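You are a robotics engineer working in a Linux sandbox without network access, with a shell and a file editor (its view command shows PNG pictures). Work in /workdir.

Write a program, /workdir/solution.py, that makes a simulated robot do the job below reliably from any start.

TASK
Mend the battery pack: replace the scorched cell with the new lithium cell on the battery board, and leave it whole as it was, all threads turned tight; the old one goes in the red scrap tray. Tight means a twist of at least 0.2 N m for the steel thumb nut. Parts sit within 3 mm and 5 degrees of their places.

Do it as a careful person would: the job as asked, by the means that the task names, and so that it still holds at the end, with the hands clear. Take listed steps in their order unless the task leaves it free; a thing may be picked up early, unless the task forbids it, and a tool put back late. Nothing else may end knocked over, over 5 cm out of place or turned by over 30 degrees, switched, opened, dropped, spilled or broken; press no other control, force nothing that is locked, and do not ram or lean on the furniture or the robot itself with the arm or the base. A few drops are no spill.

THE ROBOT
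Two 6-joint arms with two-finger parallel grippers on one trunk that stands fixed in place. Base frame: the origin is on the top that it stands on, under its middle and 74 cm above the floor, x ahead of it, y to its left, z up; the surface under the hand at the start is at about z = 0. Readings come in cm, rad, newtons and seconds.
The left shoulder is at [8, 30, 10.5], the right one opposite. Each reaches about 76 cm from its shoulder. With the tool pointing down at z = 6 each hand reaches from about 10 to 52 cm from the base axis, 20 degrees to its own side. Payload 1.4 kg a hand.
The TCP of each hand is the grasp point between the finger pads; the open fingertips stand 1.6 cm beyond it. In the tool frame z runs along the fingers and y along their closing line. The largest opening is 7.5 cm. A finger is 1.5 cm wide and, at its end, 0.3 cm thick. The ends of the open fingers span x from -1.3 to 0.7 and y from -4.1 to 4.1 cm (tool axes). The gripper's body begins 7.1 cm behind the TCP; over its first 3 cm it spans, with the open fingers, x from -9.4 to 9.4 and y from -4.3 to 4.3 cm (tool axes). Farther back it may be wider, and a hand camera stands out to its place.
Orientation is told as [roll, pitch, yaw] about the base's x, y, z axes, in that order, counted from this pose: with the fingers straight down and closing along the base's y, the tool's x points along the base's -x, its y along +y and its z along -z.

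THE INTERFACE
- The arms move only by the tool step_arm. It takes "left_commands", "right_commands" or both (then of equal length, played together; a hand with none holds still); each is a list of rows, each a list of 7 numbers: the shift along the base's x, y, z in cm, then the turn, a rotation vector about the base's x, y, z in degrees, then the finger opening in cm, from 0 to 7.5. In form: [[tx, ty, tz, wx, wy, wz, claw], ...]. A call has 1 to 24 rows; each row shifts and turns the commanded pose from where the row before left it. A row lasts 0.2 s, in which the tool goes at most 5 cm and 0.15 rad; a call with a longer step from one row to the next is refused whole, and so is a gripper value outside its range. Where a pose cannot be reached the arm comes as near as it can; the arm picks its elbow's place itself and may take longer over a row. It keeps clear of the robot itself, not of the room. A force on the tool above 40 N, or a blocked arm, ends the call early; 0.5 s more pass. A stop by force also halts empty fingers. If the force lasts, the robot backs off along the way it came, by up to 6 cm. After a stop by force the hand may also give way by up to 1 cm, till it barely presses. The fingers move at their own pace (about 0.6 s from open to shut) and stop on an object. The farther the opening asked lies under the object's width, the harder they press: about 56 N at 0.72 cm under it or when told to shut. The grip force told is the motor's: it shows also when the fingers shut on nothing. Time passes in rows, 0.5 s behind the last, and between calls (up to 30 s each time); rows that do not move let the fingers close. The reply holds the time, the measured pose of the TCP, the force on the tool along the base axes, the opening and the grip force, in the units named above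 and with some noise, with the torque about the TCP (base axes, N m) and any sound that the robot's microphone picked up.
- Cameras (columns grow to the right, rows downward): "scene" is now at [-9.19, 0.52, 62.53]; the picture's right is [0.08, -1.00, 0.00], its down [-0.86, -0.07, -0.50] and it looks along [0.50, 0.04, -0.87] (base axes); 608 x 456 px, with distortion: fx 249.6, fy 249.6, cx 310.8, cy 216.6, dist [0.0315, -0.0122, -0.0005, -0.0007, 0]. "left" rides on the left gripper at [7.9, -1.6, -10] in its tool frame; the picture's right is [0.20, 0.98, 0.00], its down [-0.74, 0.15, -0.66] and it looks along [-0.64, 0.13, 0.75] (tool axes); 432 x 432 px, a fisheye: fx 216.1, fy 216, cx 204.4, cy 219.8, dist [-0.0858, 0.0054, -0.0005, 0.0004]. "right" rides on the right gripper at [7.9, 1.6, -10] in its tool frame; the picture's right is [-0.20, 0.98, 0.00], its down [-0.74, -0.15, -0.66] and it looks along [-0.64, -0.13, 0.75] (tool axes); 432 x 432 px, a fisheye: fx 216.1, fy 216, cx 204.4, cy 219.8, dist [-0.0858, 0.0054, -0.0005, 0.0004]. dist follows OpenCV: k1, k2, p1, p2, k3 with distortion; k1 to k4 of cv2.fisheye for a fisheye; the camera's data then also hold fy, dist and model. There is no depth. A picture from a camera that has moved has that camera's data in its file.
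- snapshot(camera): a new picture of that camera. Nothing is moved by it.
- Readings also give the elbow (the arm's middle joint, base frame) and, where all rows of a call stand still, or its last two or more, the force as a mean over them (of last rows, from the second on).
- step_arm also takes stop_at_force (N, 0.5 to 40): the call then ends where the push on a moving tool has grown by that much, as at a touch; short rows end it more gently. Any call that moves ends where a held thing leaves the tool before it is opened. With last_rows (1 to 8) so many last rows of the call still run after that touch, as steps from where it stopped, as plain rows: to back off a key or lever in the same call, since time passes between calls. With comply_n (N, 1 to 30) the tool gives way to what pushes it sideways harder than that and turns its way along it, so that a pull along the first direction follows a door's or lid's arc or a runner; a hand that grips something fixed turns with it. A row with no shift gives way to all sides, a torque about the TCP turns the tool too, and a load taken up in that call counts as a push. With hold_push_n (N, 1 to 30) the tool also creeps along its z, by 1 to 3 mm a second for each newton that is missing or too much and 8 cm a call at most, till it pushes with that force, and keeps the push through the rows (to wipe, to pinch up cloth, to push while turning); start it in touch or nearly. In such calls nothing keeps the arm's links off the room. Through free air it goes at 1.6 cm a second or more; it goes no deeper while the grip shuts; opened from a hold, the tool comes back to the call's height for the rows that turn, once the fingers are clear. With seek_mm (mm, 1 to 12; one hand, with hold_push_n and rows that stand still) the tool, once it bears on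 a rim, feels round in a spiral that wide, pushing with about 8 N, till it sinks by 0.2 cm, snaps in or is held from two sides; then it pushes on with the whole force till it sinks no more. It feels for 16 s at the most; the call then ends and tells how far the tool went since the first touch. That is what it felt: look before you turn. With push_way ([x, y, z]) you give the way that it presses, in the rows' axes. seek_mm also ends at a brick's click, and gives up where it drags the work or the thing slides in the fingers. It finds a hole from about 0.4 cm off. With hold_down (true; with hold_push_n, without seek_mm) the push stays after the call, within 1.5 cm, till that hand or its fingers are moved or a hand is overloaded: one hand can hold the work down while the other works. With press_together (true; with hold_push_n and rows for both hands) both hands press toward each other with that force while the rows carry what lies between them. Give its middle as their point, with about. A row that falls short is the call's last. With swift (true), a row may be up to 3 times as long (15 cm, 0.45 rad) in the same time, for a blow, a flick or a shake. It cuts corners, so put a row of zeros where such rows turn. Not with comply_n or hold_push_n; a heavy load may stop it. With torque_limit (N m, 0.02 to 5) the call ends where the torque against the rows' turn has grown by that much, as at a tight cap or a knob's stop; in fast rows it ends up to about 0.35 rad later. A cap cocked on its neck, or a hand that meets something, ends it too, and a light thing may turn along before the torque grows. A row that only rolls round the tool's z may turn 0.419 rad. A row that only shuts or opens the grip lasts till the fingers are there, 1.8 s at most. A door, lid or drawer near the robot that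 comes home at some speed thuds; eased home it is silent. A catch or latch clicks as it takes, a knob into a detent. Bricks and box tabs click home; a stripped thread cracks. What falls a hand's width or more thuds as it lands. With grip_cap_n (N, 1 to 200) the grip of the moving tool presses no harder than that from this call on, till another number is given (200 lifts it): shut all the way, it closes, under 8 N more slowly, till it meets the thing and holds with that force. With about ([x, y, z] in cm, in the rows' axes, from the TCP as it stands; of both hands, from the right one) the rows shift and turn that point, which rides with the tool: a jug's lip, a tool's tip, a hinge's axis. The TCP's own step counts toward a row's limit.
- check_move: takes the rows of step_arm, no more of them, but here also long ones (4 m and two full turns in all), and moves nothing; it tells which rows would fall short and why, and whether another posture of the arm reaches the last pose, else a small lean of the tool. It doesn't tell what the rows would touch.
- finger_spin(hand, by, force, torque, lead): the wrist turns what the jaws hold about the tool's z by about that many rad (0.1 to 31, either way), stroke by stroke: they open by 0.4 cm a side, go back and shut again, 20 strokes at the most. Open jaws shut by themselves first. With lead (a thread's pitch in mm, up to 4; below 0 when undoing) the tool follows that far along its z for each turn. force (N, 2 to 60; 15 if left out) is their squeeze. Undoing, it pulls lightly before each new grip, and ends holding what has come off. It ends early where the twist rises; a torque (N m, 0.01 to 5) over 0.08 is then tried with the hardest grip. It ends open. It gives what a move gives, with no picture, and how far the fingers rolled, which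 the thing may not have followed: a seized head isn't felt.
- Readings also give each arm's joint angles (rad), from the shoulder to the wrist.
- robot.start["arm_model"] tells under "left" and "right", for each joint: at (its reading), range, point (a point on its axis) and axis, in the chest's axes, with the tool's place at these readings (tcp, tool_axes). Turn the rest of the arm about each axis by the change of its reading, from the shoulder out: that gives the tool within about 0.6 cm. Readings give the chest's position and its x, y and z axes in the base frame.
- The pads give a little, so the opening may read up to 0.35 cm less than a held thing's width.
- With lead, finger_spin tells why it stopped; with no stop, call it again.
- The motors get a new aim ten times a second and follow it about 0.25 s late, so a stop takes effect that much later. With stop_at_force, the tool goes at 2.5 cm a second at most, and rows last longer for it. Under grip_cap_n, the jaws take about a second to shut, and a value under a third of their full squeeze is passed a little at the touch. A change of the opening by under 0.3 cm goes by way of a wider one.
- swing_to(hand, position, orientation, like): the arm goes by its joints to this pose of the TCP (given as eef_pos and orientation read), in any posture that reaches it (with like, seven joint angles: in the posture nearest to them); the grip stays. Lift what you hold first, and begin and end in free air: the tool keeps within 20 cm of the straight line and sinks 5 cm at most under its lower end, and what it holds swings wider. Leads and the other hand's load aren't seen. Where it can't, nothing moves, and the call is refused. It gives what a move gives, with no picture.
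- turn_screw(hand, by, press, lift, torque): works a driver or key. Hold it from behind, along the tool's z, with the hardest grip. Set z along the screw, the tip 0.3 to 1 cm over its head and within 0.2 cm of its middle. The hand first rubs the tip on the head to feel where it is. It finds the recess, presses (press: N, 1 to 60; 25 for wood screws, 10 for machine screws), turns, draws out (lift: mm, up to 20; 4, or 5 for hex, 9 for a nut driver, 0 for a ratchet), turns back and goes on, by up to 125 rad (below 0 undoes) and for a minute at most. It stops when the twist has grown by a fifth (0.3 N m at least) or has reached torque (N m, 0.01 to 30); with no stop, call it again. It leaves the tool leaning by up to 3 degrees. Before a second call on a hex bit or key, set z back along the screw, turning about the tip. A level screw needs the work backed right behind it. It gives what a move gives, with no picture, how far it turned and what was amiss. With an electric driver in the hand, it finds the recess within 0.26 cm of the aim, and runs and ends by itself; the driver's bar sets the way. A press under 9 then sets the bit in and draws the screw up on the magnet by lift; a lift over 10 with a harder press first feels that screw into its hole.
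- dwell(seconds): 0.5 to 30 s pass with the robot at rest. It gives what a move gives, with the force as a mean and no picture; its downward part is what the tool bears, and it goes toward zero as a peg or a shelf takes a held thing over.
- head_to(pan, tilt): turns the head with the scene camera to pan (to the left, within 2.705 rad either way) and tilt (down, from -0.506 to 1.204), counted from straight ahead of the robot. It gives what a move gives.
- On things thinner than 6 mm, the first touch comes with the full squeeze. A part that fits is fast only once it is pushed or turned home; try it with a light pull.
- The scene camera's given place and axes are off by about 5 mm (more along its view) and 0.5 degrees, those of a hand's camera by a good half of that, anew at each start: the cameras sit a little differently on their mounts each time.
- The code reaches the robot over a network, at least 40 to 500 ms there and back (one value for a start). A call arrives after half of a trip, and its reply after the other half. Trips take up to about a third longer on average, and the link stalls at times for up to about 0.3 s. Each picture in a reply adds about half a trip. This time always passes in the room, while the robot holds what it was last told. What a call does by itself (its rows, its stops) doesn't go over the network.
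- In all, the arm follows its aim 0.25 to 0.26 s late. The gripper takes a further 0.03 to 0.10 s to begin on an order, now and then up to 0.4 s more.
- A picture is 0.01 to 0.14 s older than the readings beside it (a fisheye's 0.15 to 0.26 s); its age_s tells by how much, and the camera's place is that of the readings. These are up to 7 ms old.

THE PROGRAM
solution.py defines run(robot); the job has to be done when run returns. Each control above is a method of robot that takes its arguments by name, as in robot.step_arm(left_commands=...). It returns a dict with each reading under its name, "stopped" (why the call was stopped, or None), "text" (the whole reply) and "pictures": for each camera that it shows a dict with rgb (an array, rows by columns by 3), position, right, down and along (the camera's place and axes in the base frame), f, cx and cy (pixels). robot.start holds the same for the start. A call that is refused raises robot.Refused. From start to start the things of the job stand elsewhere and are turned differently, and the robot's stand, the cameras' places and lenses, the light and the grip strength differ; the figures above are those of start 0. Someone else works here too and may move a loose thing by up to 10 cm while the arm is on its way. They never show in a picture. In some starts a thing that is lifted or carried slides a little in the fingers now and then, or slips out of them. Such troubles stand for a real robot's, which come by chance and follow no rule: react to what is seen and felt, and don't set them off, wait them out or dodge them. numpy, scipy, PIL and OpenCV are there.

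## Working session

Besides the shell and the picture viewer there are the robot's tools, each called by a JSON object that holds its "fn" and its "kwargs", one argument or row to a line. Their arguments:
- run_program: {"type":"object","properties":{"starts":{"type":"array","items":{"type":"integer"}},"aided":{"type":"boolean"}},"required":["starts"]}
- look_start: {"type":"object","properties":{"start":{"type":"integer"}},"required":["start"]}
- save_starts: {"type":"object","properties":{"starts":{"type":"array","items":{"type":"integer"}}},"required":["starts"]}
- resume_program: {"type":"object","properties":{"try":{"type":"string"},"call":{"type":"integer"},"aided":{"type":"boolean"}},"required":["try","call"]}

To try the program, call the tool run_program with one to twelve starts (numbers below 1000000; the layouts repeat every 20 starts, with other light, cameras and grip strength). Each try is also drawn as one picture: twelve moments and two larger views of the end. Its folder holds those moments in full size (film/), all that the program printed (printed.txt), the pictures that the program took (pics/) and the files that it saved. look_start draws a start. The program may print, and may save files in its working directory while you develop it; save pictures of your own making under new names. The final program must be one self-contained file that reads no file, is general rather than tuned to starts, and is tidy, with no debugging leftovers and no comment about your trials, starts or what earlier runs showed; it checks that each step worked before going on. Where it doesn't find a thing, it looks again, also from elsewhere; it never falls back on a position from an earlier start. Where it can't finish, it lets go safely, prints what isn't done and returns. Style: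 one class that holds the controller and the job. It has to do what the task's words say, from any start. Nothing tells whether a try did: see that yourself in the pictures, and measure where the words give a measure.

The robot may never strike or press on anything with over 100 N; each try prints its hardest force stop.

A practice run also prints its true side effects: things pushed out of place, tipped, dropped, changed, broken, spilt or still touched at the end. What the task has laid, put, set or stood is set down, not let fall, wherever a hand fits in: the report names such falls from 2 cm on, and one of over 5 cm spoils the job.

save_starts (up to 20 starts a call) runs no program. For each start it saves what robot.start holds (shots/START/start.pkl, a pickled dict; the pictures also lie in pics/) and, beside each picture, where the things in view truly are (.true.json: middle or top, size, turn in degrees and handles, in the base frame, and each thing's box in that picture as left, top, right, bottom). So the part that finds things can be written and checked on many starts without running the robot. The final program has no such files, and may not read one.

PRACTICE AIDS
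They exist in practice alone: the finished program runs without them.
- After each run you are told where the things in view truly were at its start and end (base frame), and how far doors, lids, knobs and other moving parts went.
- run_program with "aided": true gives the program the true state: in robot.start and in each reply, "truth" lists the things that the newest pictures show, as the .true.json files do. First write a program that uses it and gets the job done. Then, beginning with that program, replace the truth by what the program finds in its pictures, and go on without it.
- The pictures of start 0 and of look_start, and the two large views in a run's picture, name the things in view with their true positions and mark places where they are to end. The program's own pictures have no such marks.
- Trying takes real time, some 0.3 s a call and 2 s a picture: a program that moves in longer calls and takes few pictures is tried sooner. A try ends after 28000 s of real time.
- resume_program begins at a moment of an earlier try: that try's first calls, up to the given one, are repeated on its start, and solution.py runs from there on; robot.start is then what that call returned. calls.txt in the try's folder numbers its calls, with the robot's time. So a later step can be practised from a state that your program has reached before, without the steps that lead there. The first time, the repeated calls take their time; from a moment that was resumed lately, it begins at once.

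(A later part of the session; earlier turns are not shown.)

```bash
cd /workdir; ls; ls dev; wc -l dev/sol.py; sed -n 1,420p dev/sol.py
```

```text
__pycache__
ctx.sh
dev
kin.py
m.sh
mont.py
pics
runs
shots
show.sh
solution.py
start0
sum.sh
v
zoom.py
__pycache__
ba.py
cam.py
dev.py
e1.py
e2.py
ed.py
fing.pkl
fing.py
holds.py
kerr.py
ld.py
mv.py
off.py
old
plog.py
poses.pkl
poses2.pkl
sol.py
sol_024.py
stiff.py
t1.py
t10.py
t11.py
t12.py
t13.py
t14.py
t15.py
t16.py
t17.py
t18.py
t19.py
t2.py
t20.py
t21.py
t22.py
t23.py
t24.py
t3.py
t4.py
t5.py
t6.py
t7.py
t8.py
t9.py
tb.py
vis.py
1452 dev/sol.py
from types import SimpleNamespace as Record

import cv2
import numpy as np
from numpy.linalg import inv, norm
from scipy.spatial.transform import Rotation
from scipy.special import expit

# Lengths are in cm. The board frame has its origin on the desk under the middle of the pack,
# x away from the robot and y along the row of cells. A pose is a 4 x 4 matrix.
MAT_TOP = 1.0
MAT = ((-12, -36, 0), (18, 36, MAT_TOP))
PLATE = ((-4.2, -9.5, 1), (4.2, 9.5, 1.55))
BASE = ((-1.56, -8, 1.6), (1.56, 8, 2.15))
SOCKETS = ((-1.5, -5.1, 2.2), (1.5, 5.1, 3.4))
PLUG = ((-3.35, -6.77, 1.55), (-1.85, -5.23, 2.4))
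STAND = ((-2.63, -26.62, 1), (.63, -17.38, 2.6))
RESTS = (((6.5, -16, 1), (11.5, -15, 2)), ((6.5, -25, 1), (11.5, -24, 2)))
POST_Y, POST_TOP, STUD_TOP = 6.8, 8.7, 10.5
SLOT_Y, SLOT_FLOOR, SLOT_RIM = (3.6, 1.2, -1.2, -3.6), 2.2, 3.4
POSTS = [((-.5, y - .5, 2.4), (.5, y + .5, POST_TOP)) for y in (POST_Y, -POST_Y)]
STUDS = [((-.3, y - .3, POST_TOP), (.3, y + .3, STUD_TOP)) for y in (POST_Y, -POST_Y)]
BAR_TOP, THREAD_TURNS, THREAD_PITCH = 9.7, 6, .1
STRIPS = [((-.41, a, .5), (.41, b, .56)) for a, b in ((-5.65, -2.98), (-1.81, 1.81), (2.98, 5.65))]    # on the bar
NUB, BAND = .15, 1.85    # a cell's plus button, and where its red band begins
TRAY_FLOOR = 1.4
CLEAR = 12.5    # what moves across the board stays above this height

# Outline of one finger in the tool frame, with y counted from its pad.
FINGER_TIP = 1.65
FINGER_OUTER = ((.58, .385, 1.29), (.66, .755, -1.18), (.71, 1.627, -3.41))
FINGER_INNER = ((-1.2, .1, 1.29), (-2.13, .1, .09), (-3.09, .1, -1.41), (-4.41, .1, -3.41))
TOOL_DOWN = np.diag([-1., 1., -1.])
JOINTS = [0, 1, 3, 4, 5, 6]
TIP = np.array([-.2, 0, FINGER_TIP])
PLAY = np.array([.006, .016, .016, .012, .010, .010])    # joint lag from friction, rad
LEVER = np.array([33., 30., 33., 19., 17., 8.])          # tool travel for a joint's rad
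STIFFNESS = np.array([80., 80., 80., 10., 10., 10.])     # N m for a joint's rad
SPIN_LEAN = np.radians(9.3)                              # at this lean the wrist stands over the fingertips
STROKE, NUT_CLAW = 3.4, 4.4
ALL_YAWS = np.arange(-np.pi, np.pi, np.pi / 12)
ACROSS = np.array([-np.pi / 2, np.pi / 2])               # yaws at which the fingers close across the row of cells
AROUND = [(0, 0), (0, 0), (0, 1), (0, -1), (1, 0), (-1, 0), (0, 2), (0, -2), (1, 1), (-1, -1), (1, -1), (-1, 1)]
TWIST = .38                                              # N m at the wrist for a tight nut, friction included
HOLD_DOWN = 9                                            # N that keep the pack from turning along with a nut

# Colour classes; a negative one stands for all other colours.
ANY, BLUE, ORANGE, YELLOW, DARK, RED, GREEN, WRAP, CHARRED, STEEL = range(10)

# Kinds of things: half sizes, the colour class inside their edges, roundness about z, and the leans and the depth
# of the fingers on them. A cell's z points to its plus end.
NUT = Record(half=np.array([1.3, 1.3, .7]), colour=ANY, round=True, leans=(SPIN_LEAN,), depth=.95)
CELL = Record(half=np.array([.9, .9, 3.25]), colour=WRAP, round=True, leans=(.4, .25, .1), depth=1.7)
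BAR = Record(half=np.array([1.3, 8.2, .5]), colour=ANY, round=False, leans=(.25, .1), depth=.65)
TRAY = Record(half=np.array([4.5, 6., 1.4]), colour=RED, round=False)
TRAY_PARTS = (((-4.5, -6, -1.4), (4.5, 6, -1)), ((-4.5, -6, -1), (-4, 6, 1.4)), ((4, -6, -1), (4.5, 6, 1.4)),
              ((-4, -6, -1), (4, -5.5, 1.4)), ((-4, 5.5, -1), (4, 6, 1.4)))
SPARE_LEANS = (-.1, -.3, .45, .65, -.55)    # for things that lie close to others
ON_ITS_SIDE = np.array([[0., 0, 1, 0], [0, 1, 0, 0], [-1, 0, 0, 0], [0, 0, 0, 1]])


def pose(R=None, p=(0, 0, 0)):
    T = np.eye(4)
    if R is not None:
        T[:3, :3] = R[:3, :3]
    T[:3, 3] = p
    return T


def shift(x=0., y=0., z=0.):
    return pose(p=(x, y, z))


def turn(v):
    return cv2.Rodrigues(np.array(v, float))[0]


def rotvec(R):
    return Rotation.from_matrix(R[:3, :3]).as_rotvec()


def apply(T, points):
    return np.asarray(points, float) @ T[:3, :3].T + T[:3, 3]


def spread_over(poses, points):
    return np.einsum('nij,kj->nki', poses[:, :3, :3], points) + poses[:, None, :3, 3]


def unit(v):
    return v / (norm(v, axis=-1, keepdims=True) + 1e-12)


def gap(A, B):
    """The shift and the turn that lead from pose B to pose A."""
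    return np.r_[A[:3, 3] - B[:3, 3], rotvec(A[:3, :3] @ B[:3, :3].T)]


def moved(T, step):
    return pose(turn(step[3:]) @ T[:3, :3], T[:3, 3] + step[:3])


def nudge(x, pivot=(0, 0, 0)):
    """A small shift x[:3] and a turn x[3:6] about the pivot."""
    R = turn(x[3:6])
    return pose(R, np.add(x[:3], pivot) - R @ pivot)


def spin(yaw):
    return pose(turn([0, 0, yaw]))


def lattice(*axes):
    return np.stack(np.meshgrid(*axes, indexing='ij'), -1).reshape(-1, len(axes)).astype(float)


def tool_pose(p, yaw=0., lean=0.):
    """Fingers down at p, turned by yaw and leant about their closing line."""
    return pose(turn([0, 0, yaw]) @ turn([0, -lean, 0]) @ TOOL_DOWN, p)


def camera_pose(pic):
    u, _, vt = np.linalg.svd(np.array([pic['right'], pic['down'], pic['along']]).T)
    return pose(u @ vt, pic['position'])


def project(pic, points):
    x, y, z = np.moveaxis(points, -1, 0)
    k = pic['dist']
    if pic['model'] == 'fisheye':
        r = np.hypot(x, y) + 1e-12
        angle = np.minimum(np.arctan2(r, z), 1.8)
        scale = angle * np.polyval([*k[3::-1], 1], angle ** 2) / r
        u, v = x * scale, y * scale
    else:
        a, b = x / np.maximum(z, 1e-3), y / np.maximum(z, 1e-3)
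        r2 = np.minimum(a * a + b * b, 3)
        scale = 1 + r2 * (k[0] + r2 * (k[1] + r2 * k[4]))
        u = a * scale + 2 * k[2] * a * b + k[3] * (r2 + 2 * a * a)
        v = b * scale + 2 * k[3] * a * b + k[2] * (r2 + 2 * b * b)
    return np.stack([pic['f'] * u + pic['cx'], pic['fy'] * v + pic['cy']], -1)


def sample(image, pixels):
    flat = np.clip(pixels, -9, 9999).reshape(-1, 2).astype(np.float32)
    grid = np.pad(flat, ((0, 256 - len(flat) % 256), (0, 0))).reshape(-1, 256, 2)
    values = cv2.remap(image, grid, None, cv2.INTER_LINEAR).reshape(-1, *image.shape[2:])
    return values[:len(flat)].reshape(pixels.shape[:-1] + image.shape[2:])


# An outline is an array with one row for each point: place, tangent, outward way, colour class.
def line(a, b, outward, colour, step):
    a, b = np.asarray(a, float), np.asarray(b, float)
    n = max(1, int(norm(b - a) / step))
    points = a + (np.arange(n)[:, None] + .5) / n * (b - a)
    return np.hstack([points, np.tile([*unit(b - a), *outward, colour], (n, 1))])


def arc(radius, z, colour, n, middle=0., span=2 * np.pi, y=0.):
    angle = middle + span * ((np.arange(n) + .5) / n - .5)
    c, s, zero = np.cos(angle), np.sin(angle), np.zeros(n)
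    return np.stack([radius * c, y + radius * s, zero + z, -s, c, zero, c, s, zero, zero + colour], 1)


def box_outline(box, eye, colour, step):
    """The silhouette of a box from eye or, with no eye, the rim of its top."""
    low, high = np.array(box, float)
    rows = []
    for i, j, k in ((0, 1, 2), (1, 0, 2), (2, 0, 1)):
        for sj, sk in ((-1, -1), (-1, 1), (1, -1), (1, 1)):
            outward = np.zeros(3)
            outward[j], outward[k] = sj, sk
            a = np.where(outward > 0, high, low)
            b = a.copy()
            a[i], b[i] = low[i] + .15, high[i] - .15
            if eye is None:
                wanted, outward[2] = i != 2 and sk > 0, 0
            else:
                wanted = (sj * (eye[j] - a[j]) > 0) != (sk * (eye[k] - a[k]) > 0)
            if wanted and b[i] > a[i]:
                rows.append(line(a, b, outward, colour, step))
    return np.vstack(rows)


def cylinder_outline(radius, half, eye, colour):
    """The silhouette of a cylinder about z from eye."""
    facing = np.arctan2(eye[1], eye[0])
    side = np.arccos(min(1, radius / (norm(eye[:2]) + 1e-9)))
    rows = []
    for z in (half, -half):
        if eye[2] / z > 1:
            rows.append(arc(radius, z, colour, 16, facing + np.pi, 2 * (np.pi - side) - .2))
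        elif side > .2:
            rows.append(arc(radius, z, colour, 14, facing, 2 * side - .3))
            rows[-1][:, 8] = np.sign(z)
    for angle in (facing - side, facing + side) if side > .2 else ():
        way = np.array([np.cos(angle), np.sin(angle), 0])
        rows.append(line(radius * way - [0, 0, half - .1], radius * way + [0, 0, half - .1], way, colour, .25))
    return np.vstack(rows)


def outline_of(thing, eye):
    """The edges that a thing shows to eye, both in its own frame."""
    kind, colour, facing = thing.kind, thing.colour, np.arctan2(eye[1], eye[0])
    radius, _, half = kind.half
    if kind is CELL:
        rows = [carried(shift(z=-NUB / 2), cylinder_outline(radius, half - NUB / 2, eye + [0, 0, NUB / 2], colour))]
        if thing.seat is None and norm(eye[:2]) > 3:
            rows.append(arc(radius, BAND, ANY, 12, facing, 2.2))
            rows[-1][:, 6:9] = 0, 0, 1
    elif kind is NUT:
        rows, face = [cylinder_outline(radius, half, eye, colour)], np.copysign(half, eye[2])
        if abs(eye[2]) > 2:
            rows += [arc(.3, face, ANY, 12), arc(radius, face, ANY, 10, facing, 2.)]
    else:
        rows = [box_outline((-kind.half, kind.half), eye, colour, .3)]
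        if kind is TRAY:    # it narrows toward its foot
            rows[0][:, :2] *= 1 - .035 * (half - rows[0][:, 2:3])
        elif eye[2] > 2:
            rows += [box_outline(strip, None, ORANGE, .2) for strip in STRIPS]
            rows += [arc(.4, half, ANY, 12, y=y) for y in (POST_Y, -POST_Y) if thing.seat is None]
    return np.vstack(rows)


def marks_of(thing):
    """Groups of points on and around a thing, each with the colour class that it should show."""
    kind = thing.kind
    x, y, z = kind.half
    if kind is CELL:
        ring, body = arc(2.1, 0, ANY, 8)[:, :3], GREEN if thing.colour == WRAP else CHARRED
        return [(lattice([0], [0], [-2.9, -2.3, -1.7, -1]), body), (arc(.6, 2.6, ANY, 6)[:, :3], RED),
                (np.vstack([ring - [0, 0, 2], ring + [0, 0, 1]]), -body)]
    if kind is NUT:
        return [(arc(.75, z, ANY, 8)[:, :3], -BLUE), (arc(.75, z, ANY, 8)[:, :3], STEEL)]
    around = box_outline((-kind.half - [1, 1, 0], kind.half + [1, 1, -z]), None, ANY, 2.5)[:, :3]
    if kind is BAR:
        return [(lattice([-.85, .85], np.linspace(-7.6, 7.6, 7), [z]), DARK), (around, -DARK),
                (lattice([0], [-4.9, -3.7, -1, 1, 3.7, 4.9], [z]), -DARK)]
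    return [(box_outline((.9 * -kind.half, .9 * kind.half), None, ANY, 2.5)[:, :3], RED), (around, -WRAP)]


def carried(T, outline):
    return np.hstack([apply(T, outline[:, :3]), outline[:, 3:6] @ T[:3, :3].T, outline[:, 6:9] @ T[:3, :3].T,
                      outline[:, 9:]])


def hidden(points, eye, box):
    """Which points lie in the box, or behind it as seen from eye."""
    way, ends = eye - points + 1e-9, []
    for margin in (.12, -.04):
        a, b = (np.array(box[0]) - margin - points) / way, (np.array(box[1]) + margin - points) / way
        ends += [np.minimum(a, b).max(-1), np.maximum(a, b).min(-1)]
    near, far, inner_near, inner_far = ends
    return (near < 1) & ((near < far) & (near > 0) | (inner_near < inner_far) & (inner_far > 0))


def hull(width):
    """Points on the gripper in the tool frame."""
    fingers = [lattice(np.linspace(back, .7, 3 - int(back / 1.5)),
                       [-width / 2 - thick, -width / 2, width / 2, width / 2 + thick], [z])
               for z, back, thick in ((FINGER_TIP, -1, .35), (0, -2.2, .6), (-1.5, -3.1, .9), (-3.2, -4.4, 1.7),
                                      (-4.2, -8.5, 2.2), (-5.4, -9.4, 2.7))]
    return np.vstack([*fingers, lattice(np.linspace(-9.4, 1, 8), np.linspace(-4.3, 4.3, 7), [-7.1]),
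                      lattice([3.5, 6, 8, 10], [-3, -1, 1, 3], [-7.6])])


def corners(kind, step=99.):
    return lattice(*[np.linspace(-h, h, 2 + int(2 * h / step)) for h in kind.half])


def height(kind, T):
    """Half the height of a thing at pose T."""
    if kind.round:
        return np.hypot(*T[2, :2]) * kind.half[0] + abs(T[2, 2]) * kind.half[2]
    return abs(T[2, :3]) @ kind.half


def lies(kind, T):
    """Whether a round thing is on its side."""
    return kind.round and abs(T[2, 2]) < .7


def yaw_of(T):
    """The turn of a pose's y axis about the upright."""
    return np.arctan2(-T[0, 1], T[1, 1])


def lean_of(T):
    return np.arctan2(-T[2, 0], -T[2, 2])


def wrapped(angle):
    return (angle + np.pi) % (2 * np.pi) - np.pi


class PackMender:
    """Sees, moves and mends. A step that does not work out raises RuntimeError."""

    def __init__(self, robot):
        self.robot = robot
        self.board = None
        self.hands = [self.make_hand(name, side) for name, side in (('left', 1), ('right', -1))]
        self.pack = self.pack_place = np.eye(4)
        self.things = []
        self.bar = self.add('contact bar', BAR, shift(z=BAR_TOP - BAR.half[2]))
        self.nuts = [self.add(f'{side} nut', NUT, shift(0, y, BAR_TOP + NUT.half[2]))
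                     for side, y in (('right', -POST_Y), ('left', POST_Y))]
        self.cells = [self.add('cell', CELL, shift(0, y, SLOT_FLOOR + CELL.half[2])) for y in SLOT_Y]
        self.new, self.tray = self.add('new cell', CELL), self.add('scrap tray', TRAY)
        self.old = None
        self.take(robot.start)

    def add(self, name, kind, seat=None):
        """A thing has a pose T on the board (None while unknown) and, while it sits on the pack, a seat there."""
        thing = Record(name=name, kind=kind, colour=kind.colour, seat=seat, place=seat, T=seat, turns=0.)
        self.things.append(thing)
        return thing

    # ---------------------------------------------------------------- pictures

    def make_view(self, pic, T):
        """Colour maps of a picture, balanced on the mat. T leads from the board to the camera."""
        rgb = pic['rgb'].astype(np.float32)
        log = np.log(cv2.GaussianBlur(rgb, (0, 0), .8) + 6)
        free = np.zeros(rgb.shape[:2], np.float32)
        free[3:-3, 3:-3] = 1
        if pic['model'] == 'fisheye':
            rows, columns = np.indices(free.shape)
            free *= np.hypot(columns - pic['cx'], rows - pic['cy']) < .97 * pic['f']
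        grid = project(pic, apply(T, [(x, y, MAT_TOP) for x in range(-10, 17, 2) for y in range(-34, 35, 2)]))
        tones = sample(log, grid)[sample(free, grid) > .9]
        if len(tones) < 10:
            tones = log[free > 0]
        tones = tones[tones[:, 1] >= np.percentile(tones[:, 1], 30)]
        blueness = tones[:, 2] - tones[:, 0]
        mat = np.median(tones[blueness >= np.median(blueness)], 0)
        r, g, b = np.moveaxis(log - mat, 2, 0)
        blue = expit((.17 - np.hypot(b - r, 1.5 * (b - g))) / .03) * expit((g + .75) / .1)
        dark = expit((-g - .4) / .1)
        red = expit((r - g - .48) / .06) * expit((b - g + .16 + .3 * (r - g)) / .04)
        green = expit((g - r - .2) / .06) * expit((g - b - .13) / .03)
        maps = {BLUE: blue, RED: red, GREEN: green,
                WRAP: np.maximum(red, green), CHARRED: dark * (1 - red), DARK: dark,
                ORANGE: expit((r - b - .85) / .08) * expit((r - g - .48) / .05),
                YELLOW: expit((g - b - .55) / .08) * expit((.45 - r + g) / .05),
                STEEL: expit((.25 - np.hypot(r - g - .2, b - g + .17)) / .04) * expit((g + 1) / .1)}
        maps.update({-colour: 1 - member for colour, member in maps.items()})
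        balanced = cv2.GaussianBlur(rgb, (0, 0), .6) * (100 / np.exp(mat))
        return Record(pic=pic, T=T, rgb=balanced, maps=maps, free=free, lens=free)

    def find_edges(self, view, outline, reach, free):
        """For each point of an outline (camera frame) the nearest fitting edge, within reach pixels."""
        points = outline[:, :3]
        at = project(view.pic, points)
        along = unit(project(view.pic, points + .02 * outline[:, 3:6]) - at)
        outward = project(view.pic, points + .02 * outline[:, 6:9]) - at
        across = along[:, ::-1] * [1, -1]
        across *= np.sign((outward * across).sum(1))[:, None]
        steps = np.arange(-reach - 2, reach + 2.1, .5)
        scan = at[:, None] + steps[:, None] * across[:, None]
        colour = sum(sample(view.rgb, scan + d * along[:, None]) for d in (-1, 0, 1)) / 3
        slope = norm(colour[:, 5:-3] - colour[:, 3:-5], axis=2)
        fitting = np.ones_like(slope)
        for kind in set(outline[:, 9].astype(int)) - {ANY}:
            member = sample(view.maps[kind], scan[outline[:, 9] == kind])
            fitting[outline[:, 9] == kind] = member[:, :-8] - member[:, 8:]
        peak = np.zeros(slope.shape, bool)
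        peak[:, 1:-1] = (slope[:, 1:-1] >= slope[:, :-2]) & (slope[:, 1:-1] > slope[:, 2:])
        score = fitting * np.sqrt(slope) / (1 + (steps[4:-4] / reach) ** 2 / 2)
        score *= peak & (fitting > .3) & (slope > 3)
        i, j = np.arange(len(points)), np.clip(score.argmax(1), 1, score.shape[1] - 2)
        a, b, c = slope[i, j - 1], slope[i, j], slope[i, j + 1]
        offset = steps[4:-4][j] + np.clip(.25 * (a - c) / (a - 2 * b + c - 1e-6), -.25, .25)
        seen = sample(free, at) > .9
        return at + offset[:, None] * across, across, seen & (score.max(1) > 0), seen

    def align(self, view, place, outlines, spread, reaches, free=None):
        """Fits unknowns x, each within about its spread, so that outlines lie on the picture's edges.

        place(x) gives a pose (body to camera) for each body, outlines one function of the eye for each."""
        spread = np.array(spread, float)
        loose, x = np.flatnonzero(spread), np.zeros(len(spread))

        def miss(x):
            points = np.vstack([apply(T, part[:, :3]) for T, part in zip(place(x), parts)])
            return ((project(view.pic, points[found]) - hit[found]) * across[found]).sum(1)

        for reach in reaches:
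            parts = [outline(inv(T)[:3, 3]) for T, outline in zip(place(x), outlines)]
            rows = np.vstack([carried(T, part) for T, part in zip(place(x), parts)])
            hit, across, found, seen = self.find_edges(view, rows, reach, view.free if free is None else free)
            for scale in (reach / 2, reach / 3, reach / 5, reach / 5):
                e = miss(x)
                J = np.stack([(miss(x + 1e-4 * np.eye(len(x))[k]) - e) / 1e-4 for k in loose], 1)
                weight = 1 / (1 + (e / scale) ** 2) / (2 * scale) ** 2
                H = J.T @ (J * weight[:, None]) + np.diag(spread[loose] ** -2)
                x[loose] -= np.linalg.solve(H, J.T @ (weight * e) + x[loose] / spread[loose] ** 2)
        e, doubt, good = miss(x), np.zeros(len(x)), found.copy()
        doubt[loose], good[found] = np.sqrt(np.diag(inv(H))), abs(e) < .8
        cuts = np.cumsum([len(part) for part in parts])[:-1]
        return Record(T=place(x)[0], poses=place(x), x=x, doubt=doubt, good=good.sum(),
                      share=good.sum() / max(1, seen.sum()),
                      each=[(g.sum(), s.sum()) for g, s in zip(np.split(good, cuts), np.split(seen, cuts))])

    def solids(self, *but):
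        """The pose and the box of everything known on the mat."""
        solids = [(np.eye(4), box) for box in (STAND, *RESTS)]
        solids += [(self.pack, box) for box in (PLATE, SOCKETS, PLUG, *POSTS, *STUDS)]
        for thing in self.things:
            if thing.T is not None and all(thing is not other for other in but):
                boxes = TRAY_PARTS if thing.kind is TRAY else [(-thing.kind.half, thing.kind.half)]
                solids += [(thing.T, box) for box in boxes]
        return solids

    def in_sight(self, points, eye, *but):
        """Which points no known thing hides from eye."""
        keep = np.ones(points.shape[:-1], bool)
        for frame, box in self.solids(*but):
            keep &= ~hidden(apply(inv(frame), points), apply(inv(frame), eye), box)
        return keep
```

```bash
cd /workdir; sed -n 420,900p dev/sol.py
```

```text
        return keep

    def unhidden(self, T, rows, eye, *but):
        return rows[self.in_sight(apply(T, rows[:, :3]), apply(T, eye), *but)]

    def thing_outline(self, thing, T, eye):
        return self.unhidden(T, outline_of(thing, eye), eye, thing)

    def board_outline(self, eye):
        rows = [box_outline(MAT, None, BLUE, 1.)] + [box_outline(box, eye, -BLUE, .5) for box in (STAND, *RESTS)]
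        return self.unhidden(np.eye(4), np.vstack(rows), eye)

    def pack_outline(self, eye):
        base = box_outline(BASE, eye, ORANGE, .35)
        base = base[(abs(base[:, 1]) > 5.3) | (base[:, 2] < BASE[0][2] + .01)]
        rows = np.vstack([box_outline(PLATE, None, -BLUE, .4), base, box_outline(PLUG, eye, YELLOW, .3)])
        seated = [carried(thing.seat, self.thing_outline(thing, thing.T, apply(inv(thing.seat), eye)))
                  for thing in self.things if thing.seat is not None]
        return np.vstack([self.unhidden(self.pack, rows, eye), *seated])

    def locate(self, view, guess, spread, reaches, pivot):
        """Fits the camera's pose over the board and the pack's place on it."""
        def place(x):
            T = guess @ nudge(x, pivot)
            return T, T @ self.pack @ nudge(x[6:])
        return self.align(view, place, (self.board_outline, self.pack_outline),
                          [*spread, .25, .25, 0, 0, 0, .025], reaches)

    def finger_outline(self, width):
        rows = []
        for side in (-1, 1):
            for corners, outward, step in ((FINGER_OUTER, side, .2), (FINGER_INNER, -side, .25)):
                corners = (np.array(corners) + [0, width / 2, 0]) * [1, side, 1]
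                rows += [line(a, b, (0, outward, 0), ANY, step) for a, b in zip(corners, corners[1:])]
            a, b = np.array([(.58, width / 2 + y, FINGER_TIP) for y in (.14, .22)]) * [1, side, 1]
            rows.append(line(a, b, (0, 0, 1), ANY, .02))
        return np.vstack(rows)

    def mask_gripper(self, view, hand):
        """Takes the hand's own fingers and body out of the picture's free area."""
        mask = np.zeros(view.free.shape, np.uint8)
        finger = np.array([(.6, 0, FINGER_TIP), (.6, .33, FINGER_TIP), (-1, 0, FINGER_TIP), (-1, .33, FINGER_TIP),
                           *FINGER_OUTER, *FINGER_INNER, (.8, 0, -6.5), (.8, 2.7, -5), (.8, 2.7, -7), (-6, 0, -7)])
        parts = [(part + [0, hand.width / 2, 0]) * [1, side, 1]
                 for part in (finger[[0, 1, 2, 3, 4, 5, 7, 8, 9]], finger[[5, 6, 8, 9, 10, 11, 12, 13, 14]])
                 for side in (-1, 1)]
        parts += [np.array([(x, y + dy, z) for x in (-5, 1) for dy in (0, 2.5) for z in (-5.3, -14)])
                  for y in (-5, -2.5, 0, 2.5)]
        for part in parts:
            pixels = project(view.pic, apply(hand.mount, part))
            cv2.fillConvexPoly(mask, cv2.convexHull(np.round(pixels).astype(np.int32)), 1)
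        view.free = view.lens * (1 - cv2.dilate(mask, np.ones((7, 7), np.uint8)))

    def blue_score(self, view, poses, rim):
        """How well the mat's blue ends at a rim, for each of these poses of it before the camera."""
        points = np.vstack([rim[:, :3] - .9 * rim[:, 6:9], rim[:, :3] + .9 * rim[:, 6:9]])
        blue = cv2.GaussianBlur(view.maps[BLUE], (0, 0), 1.5)
        pixels = project(view.pic, spread_over(poses, points))
        inner, outer = np.split(sample(blue, pixels), 2, axis=1)
        seen = np.minimum(*np.split(sample(view.free, pixels), 2, axis=1))
        return ((inner - outer) * seen * np.sign(rim[:, 9])).sum(1)

    def board_score(self, view, poses):
        plate = carried(self.pack, box_outline(PLATE, None, -BLUE, .8))
        rim = np.vstack([box_outline(MAT, None, BLUE, 1.5), plate, box_outline(STAND, None, -BLUE, .8)])
        return self.blue_score(view, poses, rim)

    def find_board(self, pic):
        """The board's pose in the base frame from a picture of the scene camera, or None."""
        eye = inv(camera_pose(pic))
        view = self.make_view(pic, eye @ shift(30, 0))
        best = np.array([32., 0., 0.])
        for span, step in (((16, 24, .3), (1.5, 1.5, .1)), ((1.5, 1.5, .08), (.5, .5, .02))):
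            grid = np.stack(np.meshgrid(*[np.arange(-a, a + 1e-6, b) for a, b in zip(span, step)]), -1)
            grid = best + grid.reshape(-1, 3)
            poses = np.array([eye @ pose(turn([0, 0, yaw]), (x, y, 0)) for x, y, yaw in grid])
            pick = self.board_score(view, poses).argmax()
            best = grid[pick]
        view = self.make_view(pic, poses[pick])
        fit = self.locate(view, view.T, [2, 2, 1, .015, .015, .1], (5, 3, 2, 1.5), (0, 0, 0))
        if fit.good < 90 or fit.share < .35:
            return None
        found = inv(eye) @ fit.T
        return pose(turn([0, 0, rotvec(found)[2]]), [*found[:2, 3], 0])

    def look(self, hand, touching=False):
        """Takes a picture with the hand's camera and learns from it where the hand truly is."""
        pic = self.robot.snapshot(camera=hand.name)['pictures'][hand.name]
        view = self.make_view(pic, hand.mount @ inv(self.where(hand)))
        self.mask_gripper(view, hand)
        self.carry(hand)
        tcp = self.where(hand)[:3, 3]
        fit = None
        if hand.sights:
            fit = self.locate(view, view.T, [.5] * 3 + [.03] * 3, (7, 4, 2, 1.5), tcp)
        if fit is None or fit.share < .6:
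            steps = np.radians(np.arange(-8, 8.1, 1.6))
            poses = np.array([view.T @ nudge([0, 0, 0, *angles], tcp) for angles in lattice(steps, steps, steps)])
            best = poses[self.board_score(view, poses).argmax()]
            wide = self.locate(view, best, [1.] * 3 + [.05] * 3, (12, 8, 5, 3, 2, 1.5), tcp)
            if fit is None or wide.good > fit.good:
                fit = wide
        view.located = fit.good >= 50 and fit.share >= .5 and fit.doubt[:3].max() < .35
        view.shows_pack = view.located and fit.each[1][0] > max(50, .45 * fit.each[1][1])
        if view.located:
            view.T = fit.T
            if view.shows_pack:
                self.pack = inv(fit.T) @ fit.poses[1]
            if not touching:
                self.learn(hand, inv(fit.T) @ hand.mount)
            self.carry(hand)
        view.tool = inv(view.T) @ hand.mount
        return view

    def carry(self, hand):
        """Moves the poses of things along with the hand and the pack."""
        if hand.load is not None:
            hand.load.T = self.where(hand) @ hand.grip
        for thing in self.things:
            if thing.seat is not None:
                thing.T = self.pack @ thing.seat

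    def calibrate(self, hand):
        """Finds how the camera sits on the hand from the open fingers in its picture."""
        view = self.look(hand)
        fit = self.align(view, lambda x: [hand.mount @ nudge(x, inv(hand.mount)[:3, 3])],
                         [lambda eye: self.finger_outline(hand.width)], [.4] * 3 + [.005] * 3,
                         (12, 7, 4, 2, 1.5), view.lens)
        if not view.located or fit.share < .7:
            return False
        hand.mount, hand.sights = fit.T, []
        self.learn(hand, inv(view.T) @ hand.mount)
        return True

    # ---------------------------------------------------------------- the arms

    def make_hand(self, name, side):
        start = self.robot.start
        model = start['arm_model'][name]
        chest = pose(np.array(start['chest axes']).T, start['chest position'])
        hand = Record(name=name, side=side, zero=np.array(model['at'])[JOINTS], limits=np.array(model['range'])[JOINTS],
                      points=apply(chest, model['point'])[JOINTS],
                      axes=unit(np.array(model['axis'])[JOINTS] @ chest[:3, :3].T),
                      tool=chest @ pose(turn(rotvec(np.array(model['tool_axes']).T)), model['tcp']),
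                      errors=np.zeros(9), sights=[], sag=np.zeros(6), play=PLAY.copy(), load=None, grip=None,
                      claw=7.5, away=False)
        hand.q = hand.aim = hand.zero.copy()
        hand.command = self.read_pose(start, name)
        hand.mount = inv(camera_pose(start['pictures'][name])) @ hand.command
        return hand

    def read_pose(self, reply, name):
        R = Rotation.from_euler('xyz', reply[name + '_orientation']).as_matrix()
        return pose(R @ TOOL_DOWN, reply[name + '_eef_pos'])

    def chain(self, hand, q):
        """The tool's pose in the base frame at these joint angles, and its Jacobian."""
        T, axes, points = np.eye(4), [], []
        for axis, point, angle in zip(hand.axes, hand.points, q - hand.zero):
            axes.append(T[:3, :3] @ axis)
            points.append(apply(T, point))
            R = turn(axis * angle)
            T = T @ pose(R, point - R @ point)
        T = T @ hand.tool
        return T, np.hstack([np.cross(axes, T[:3, 3] - points), axes]).T

    def model(self, hand, q, exact=True):
        """The tool's true pose in the board frame at these joint readings, and its Jacobian."""
        T, J = self.chain(hand, q + hand.errors[:6])
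        to_board = inv(self.board)
        T = shift(*hand.errors[6:]) @ to_board @ T
        if exact and hand.sights:
            age = np.arange(len(hand.sights))[::-1]
            far = (((hand.sight_q - q) * [1, 1, 1, 1, 1, .4]) ** 2).sum(1)
            weight = 1 / (far + .004 * (1 + np.minimum(age, 8))) ** 2
            T = moved(T, weight @ hand.rests / (weight.sum() + 1 / .2 ** 2))
        return T, np.kron(np.eye(2), to_board[:3, :3]) @ J

    def where(self, hand):
        return self.model(hand, hand.q)[0]

    def learn(self, hand, true):
        """Fits the joints' offsets and the arm's place to all sights; the rest belongs to the last one."""
        hand.sights.append((hand.q.copy(), true))
        weight = 1 / np.array([.15] * 3 + [.008] * 3)
        prior = 1 / np.array([.035] * 6 + [1., 1., .3])
        for _ in range(2):
            A, b = [np.diag(prior)], [-prior * hand.errors]
            for q, seen in hand.sights:
                T, J = self.model(hand, q, exact=False)
                A.append(np.hstack([J, np.eye(6)[:, :3]]) * weight[:, None])
                b.append(gap(seen, T) * weight)
            hand.errors = hand.errors + np.linalg.lstsq(np.vstack(A), np.concatenate(b), rcond=None)[0]
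        hand.sight_q = np.array([q for q, _ in hand.sights])
        hand.rests = np.array([gap(seen, self.model(hand, q, exact=False)[0]) for q, seen in hand.sights])
        self.carry(hand)

    def offset(self, hand, p):
        """The level way from the arm's upright axis to p."""
        return (p - apply(inv(self.board), hand.points[0]))[..., :2]

    def bearing(self, hand, p):
        return np.arctan2(*self.offset(hand, p)[::-1])

    def reaches(self, hand, goal):
        q = self.solve(hand, goal)
        off = gap(goal, self.model(hand, q)[0])
        return norm(off[:3]) < .1 and norm(off[3:]) < .02 and abs(hand.limits.T - q).min() > .06

    def passes(self, hand, goal):
        """Whether the arm gets down to the goal, and a little nearer to its base, without meeting the robot."""
        inward = shift(*-unit(self.offset(hand, goal[:3, 3])), -.3)
        path = [self.solve(hand, T) for T in (self.raised(hand, goal), goal, inward @ goal)]
        poses = [hand.command] + [self.chain(hand, q)[0] for q in [(hand.q + path[0]) / 2, *path]]
        steps = [gap(b, a) for a, b in zip(poses, poses[1:])]
        rows = [[*step[:3].tolist(), *np.degrees(step[3:]).tolist(), hand.claw] for step in steps]
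        return "robot's body" not in self.robot.check_move(**{hand.name + '_commands': rows})['text']

    def solve(self, hand, goal, q=None, wrist=False):
        """Joint readings that bring the tool to the goal's place, and as near to its turn as they can."""
        low, high = hand.limits[:, 0] + .03, hand.limits[:, 1] - .03
        if q is None:
            bearing, q = self.bearing(hand, goal[:3, 3]), hand.zero.copy()
            q[0] = (bearing + yaw_of(self.board)) * np.sign(hand.axes[0, 2])
            q[5] = wrapped(yaw_of(goal) - bearing) * np.sign(hand.axes[5, 2])
        q = np.clip(q, low, high)
        weight = np.array([1., 1., not wrist, 2., 2., 2.])
        for _ in range(40):
            T, J = self.model(hand, q)
            A, e = J * weight[:, None], gap(goal, T) * weight
            loose = np.array([True, not wrist, not wrist, True, True, True])
            for _ in range(3):
                step = np.zeros(6)
                step[loose] = np.linalg.solve(A[:, loose].T @ A[:, loose] + .02 * np.eye(loose.sum()),
                                              A[:, loose].T @ e)
                stuck = ((q >= high) & (step > 0)) | ((q <= low) & (step < 0))
                if not stuck.any():
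                    break
                loose &= ~stuck
            q = np.clip(q + step * min(1, .4 / (abs(step).max() + 1e-9)), low, high)
            if abs(step).max() < 1e-4:
                break
        return q

    def take(self, reply):
        """Keeps the readings of a reply."""
        for hand in self.hands:
            if hand.name + '_eef_pos' in reply:
                hand.q = self.joints_for(hand, self.read_pose(reply, hand.name),
                                         np.array(reply[hand.name + '_joint angles'])[JOINTS])
                hand.width = reply[hand.name + '_gripper_width']
                hand.squeeze = reply[hand.name + '_grip_force']
                hand.force = np.array(reply[hand.name + '_contact_force'])
                hand.moment = np.array(reply[hand.name + '_moment'])
        return reply

    def joints_for(self, hand, T, q):
        """The joint readings near q at which the tool's pose reads T."""
        for _ in range(3):
            now, J = self.chain(hand, q)
            q = q + np.linalg.lstsq(J, gap(T, now), rcond=1e-4)[0]
        return q

    def play(self, hand, aims, claw=None, **options):
        """Sends the motors through these joint aims, one row each. Returns whether nothing stopped them."""
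        if claw is not None:
            hand.claw = claw
        low, high = hand.limits[:, 0] + .005, hand.limits[:, 1] - .005
        poses = [hand.command] + [self.chain(hand, np.clip(q, low, high))[0] for q in aims]
        rows = []
        for a, b in zip(poses, poses[1:]):
            step = gap(b, a)
            n = int(max(norm(step[:3]) / 4.5, norm(step[3:]) / .148)) + 1
            rows += [[*(step[:3] / n).tolist(), *np.degrees(step[3:] / n).tolist(), hand.claw]] * n
        hand.command, hand.aim, done = poses[-1], aims[-1], True
        for first in range(0, len(rows), 24):
            reply = self.take(self.robot.step_arm(**{hand.name + '_commands': rows[first:first + 24]}, **options))
            if reply['stopped'] or 'out of reach' in reply['text']:
                self.take(self.robot.dwell(seconds=.6))
                hand.aim, hand.sag, done = hand.q.copy(), np.zeros(6), False
                hand.aim[5] -= self.chain(hand, hand.q)[1][3:, 5] @ hand.moment / STIFFNESS[5]
                hand.command = self.chain(hand, hand.aim)[0]
                break
        thing = hand.load
        if thing is not None and hand.width < 2 * thing.kind.half[0] - .5:
            hand.load, thing.T = None, None
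            raise RuntimeError(f'the {thing.name} slipped out of the fingers')
        return done

    def rest(self, hand, claw=None, rows=1, **options):
        """Lets the joints stay where they are, free of strain, while the fingers move."""
        self.play(hand, [hand.q + hand.sag] * rows, claw, **options)

    def preload(self, hand, q, push):
        """How far the aims must lie off the joints for the tool to bear down with push newtons."""
        lead = -push * self.chain(hand, q)[1][2] / 100 / STIFFNESS
        return lead + np.sign(lead) * hand.play * [0, 1, 1, 0, 0, 0]

    def follow(self, hand, path, claw=None, still=2, push=None, **options):
        """Follows a path of joint angles, each aim ahead by the lag that friction will cause.

        In free air (no push) it learns that lag; else it bears down with push newtons."""
        aims, before, way = [], hand.q, np.zeros(6)
        for q in path:
            now = np.sign(q - before) * (abs(q - before) * LEVER > .04)
            way, before = np.where(now == 0, way, now), np.where(now == 0, before, q)
            aims.append(q + hand.sag + way * hand.play + self.preload(hand, q, push or 0))
        done = self.play(hand, aims + aims[-1:] * still, claw, **options)
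        if done and still and push is None and norm(hand.force) < 7:
            miss = np.clip(path[-1] - hand.q, -.016, .016)
            hand.sag = np.clip(hand.sag + .45 * miss, -.08, .08)
            hand.play = np.clip(hand.play + .12 * way * miss, .5 * PLAY, 1.8 * PLAY)
        return done

    def path(self, hand, goal, pace, start):
        """Joint angles along the straight line to the goal, pace cm apart."""
        end = self.solve(hand, goal)
        a, b = self.model(hand, start)[0], self.model(hand, end)[0]
        if norm(gap(goal, b)[:3]) > 1. or norm(gap(goal, b)[3:]) > .6:
            raise RuntimeError(f'a pose is out of reach for the {hand.name} arm')
        step = gap(b, a)
        n = int(max(norm(step[:3]) / pace, norm(step[3:]) / .12, abs(end - start).max() / .15)) + 1
        path = []
        for s in np.arange(1, n) / n:
            q = start + s * (end - start)
            path.append(self.solve(hand, pose(self.model(hand, q)[0], a[:3, 3] + s * step[:3]), q))
        return path + [end]

    def move(self, hand, *goals, pace=3., claw=None, still=2, push=None):
        """Moves along straight lines through the goals."""
        path = []
        for goal in goals:
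            path += self.path(hand, goal, pace, path[-1] if path else hand.q)
        if not self.follow(hand, path, claw, still, push):
            raise RuntimeError(f'the {hand.name} arm was stopped on its way')

    def press(self, hand, force):
        """Bears down or, below zero, pulls upward. Tells how far the hand rose."""
        before = self.where(hand)
        self.follow(hand, [hand.q], still=3, push=force)
        return self.where(hand)[2, 3] - before[2, 3]

    def trim(self, hand, point, goal, within=.045, tries=8, yaw=None):
        """Brings a point of the tool to the goal with shoulder and wrist alone; returns what is left."""
        lead = np.zeros(6)
        for n in range(tries + 1):
            T, J = self.model(hand, hand.q)
            arm = T[:3, :3] @ point
            J = np.vstack([J[:3] + np.cross(J[3:].T, arm).T, J[5]])
            off = np.r_[goal - T[:3, 3] - arm, 0 if yaw is None else wrapped(yaw - yaw_of(T))]
            used = np.array([True, True, abs(off[2]) > 3 * within, yaw is not None])
            want, joints = np.zeros(6), np.array([3, 4, 1, 5])[used]
            want[joints] = np.linalg.solve(J[used][:, joints], off[used])
            want *= abs(want) * LEVER > within
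            if n == tries or not want.any() or norm(hand.force) > 8:
                return off
            way, before = np.sign(want), hand.q
            lead = want + way * np.maximum(.8 * hand.play, way * lead)
            self.play(hand, [before + hand.sag + lead] * 2)
            lead -= hand.q - before

    # ---------------------------------------------------------------- finding things

    def columns(self, points, *but):
        """For each solid, taken as a column on the mat, how far the points lie beside it, and its top."""
        for frame, box in self.solids(*but):
            heights = apply(frame, lattice(*zip(*box)))[:, 2]
            local = apply(inv(frame), points * [1, 1, 0] + [0, 0, heights.mean()])
            level = abs(frame[2, :3]) < .7
            yield norm(np.maximum(0, np.maximum(box[0] - local, local - box[1])) * level, axis=-1), heights.max()

    def room(self, points, *but):
        """For each point the distance to the nearest thing."""
        return np.min([np.hypot(beside, np.maximum(0, points[..., 2] - top))
                       for beside, top in self.columns(points, *but)], 0)

    def floor(self, places, thing):
        """The height on which a thing would rest at each place; nan where another thing is in its way."""
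        away = [thing, *[hand.load for hand in self.hands], *[self.old] * (thing is self.tray)]
        on_mat = ((places > MAT[0]) & (places < MAT[1]))[:, :2].all(1)
        floor = np.max([MAT_TOP * on_mat] + [top * (beside < .3) for beside, top in self.columns(places, *away)], 0)
        if thing.kind is CELL and self.old is not None and self.old.seat is None and self.new.seat is None:
            floor[norm((places - (self.pack @ self.old.place)[:3, 3])[:, :2], axis=1) < .6] = SLOT_FLOOR
        for other in self.nuts:
            if other.T is not None and all(other is not one for one in away):
                floor[norm((places - other.T[:3, 3])[:, :2], axis=1) < 1.8] = np.nan
        return floor

    def rests(self, thing):
        """The ways in which a thing can rest on a level floor."""
        if thing.kind is CELL:
            return [np.eye(4)] + [spin(yaw) @ ON_ITS_SIDE for yaw in ALL_YAWS]
        yaws = [0] if thing.kind.round else np.arange(0, np.pi, .13 if thing.kind is BAR else .26)
        return [spin(yaw) for yaw in yaws]

    def likeness(self, view, thing, poses):
        """How much the picture looks like the thing at each pose, from 0 to 1."""
        eye, score = inv(view.T)[:3, 3], np.ones(len(poses))
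        for marks, colour in marks_of(thing):
            hopeful = np.flatnonzero(score > .2)
            points = spread_over(poses[hopeful], marks)
            pixels = project(view.pic, apply(view.T, points))
            value, seen = sample(view.maps[colour], pixels), sample(view.free, pixels)
            close = (value * seen).mean(1) > .2
            seen[close] *= self.in_sight(points[close], eye, thing)
            score[hopeful] *= close * (value * seen).sum(1) / np.maximum(seen.sum(1), .7 * len(marks))
        if thing.kind is NUT:
            score[score > .2] *= self.disc_likeness(view, poses[score > .2])
        return score * (score > .2)

    def disc_likeness(self, view, poses):
        """How clearly an even disc with a hole stands out from what is around it, at each pose of a nut."""
        hole, face, outside = (sample(view.rgb, project(view.pic, spread_over(view.T @ poses, ring[:, :3])))
                               for ring in (arc(.1, .7, ANY, 3), arc(.85, .7, ANY, 12), arc(1.75, .7, ANY, 12)))
        tone = face.mean(1, keepdims=True)
        uneven = 6 + norm(face - tone, axis=2).mean(1, keepdims=True)
        rim, pit = norm(outside - face, axis=2), norm(hole - tone, axis=2)
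        return (rim / (rim + uneven)).mean(1) * (.5 + .7 * (pit / (pit + uneven)).mean(1))

    def fit_thing(self, view, thing, T, spread, reaches):
        """Fits a thing's pose, starting from T; the spread counts along the board's axes."""
        fit = self.align(view, lambda x: [view.T @ nudge(x, T[:3, 3]) @ T],
                         [lambda eye: self.thing_outline(thing, T, eye)], spread, reaches)
        fit.T = inv(view.T) @ fit.T
        return fit

    def find(self, view, thing, within=None):
        """Looks for a loose thing on and around the mat, or within some cm of its last place, and keeps its pose."""
        kind, step = thing.kind, {id(TRAY): 1., id(NUT): .35}.get(id(thing.kind), .5)
        places = lattice(np.arange(MAT[0][0] - 8, MAT[1][0] + 8, step), np.arange(MAT[0][1] - 8, MAT[1][1] + 8, step), [0])
        rests = self.rests(thing)
        if within:
            places = places[norm(places[:, :2] - thing.T[:2, 3], axis=1) < within]
            rests = [rest for rest in rests if lies(kind, rest) == lies(kind, thing.T)]
        places[:, 2] = self.floor(places, thing)
        places = places[places[:, 2] <= (MAT_TOP if kind is TRAY else STUD_TOP)]
        poses = np.tile(np.eye(4), (len(rests), len(places), 1, 1))
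        for some, rest in zip(poses, rests):
            some[:], some[:, :3, 3] = rest, places + [0, 0, height(kind, rest)]
        scores = np.array([self.likeness(view, thing, some) for some in poses]).ravel()
        poses, best = poses.reshape(-1, 4, 4), None
        for _ in range(4):
            if not (scores > .3).any():
                break
            T, score = poses[scores.argmax()], scores.max()
            scores[norm(poses[:, :3, 3] - T[:3, 3], axis=1) < 2] = 0
            size = view.pic['f'] / norm(apply(view.T, T[:3, 3]))
            fit = self.fit_thing(view, thing, T, [.5, .5, 0, 0, 0, .15], (np.ceil(.6 * size), np.ceil(.3 * size), 1.5))
            if fit.share > .45 and fit.good >= 10 and (best is None or score + fit.share > best[0]):
                best = score + fit.share, fit.T
        if best is not None:
            turned = thing.T is not None and not kind.round and best[1][:3, 1] @ thing.T[:3, 1] < 0
            thing.T = best[1] @ spin(np.pi * turned)
        return best is not None

    def scene_view(self):
        pic = self.robot.snapshot(camera='scene')['pictures']['scene']
        view = self.make_view(pic, inv(camera_pose(pic)) @ self.board)
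        view.T = self.locate(view, view.T, [1, 1, 1, .015, .015, .02], (5, 3, 2, 1.5), (0, 0, 0)).T
        return view

    def find_pack(self):
        """Looks whether the pack has been moved, and where to."""
        self.make_way(None)
        view, steps = self.scene_view(), np.arange(-12, 12.1, .75)
        packs = np.array([shift(x, y) @ self.pack @ spin(yaw) for x, y, yaw in lattice(steps, steps, steps[::2] / 15)])
        best = packs[self.blue_score(view, view.T @ packs, box_outline(PLATE, None, -BLUE, .8)).argmax()]
        fits = [self.align(view, lambda x: [view.T @ T @ nudge(x)], [self.pack_outline], [.5, .5, 0, 0, 0, .05],
                           (3, 2, 1.5)) for T in (self.pack, best)]
        if fits[1].good > 1.3 * fits[0].good or fits[0].share > .5:
            self.pack = inv(view.T) @ max(fits, key=lambda fit: fit.good).T
        for hand in self.hands:
            self.carry(hand)

    def glance_at(self, p, *but):
        """A view of the point p from a free hand that has it in sight, or None."""
        for hand in self.by_distance(p):
            poses = [self.raised(hand, tool_pose(p + [0, 0, 7], yaw, .2)) for yaw in ALL_YAWS]
            poses = [T for T in poses if self.in_sight(p[None], (T @ inv(hand.mount))[:3, 3], *but)[0]]
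            tool = self.choose(hand, poses, 7.5) if poses and hand.load is None else None
            if tool is not None:
```

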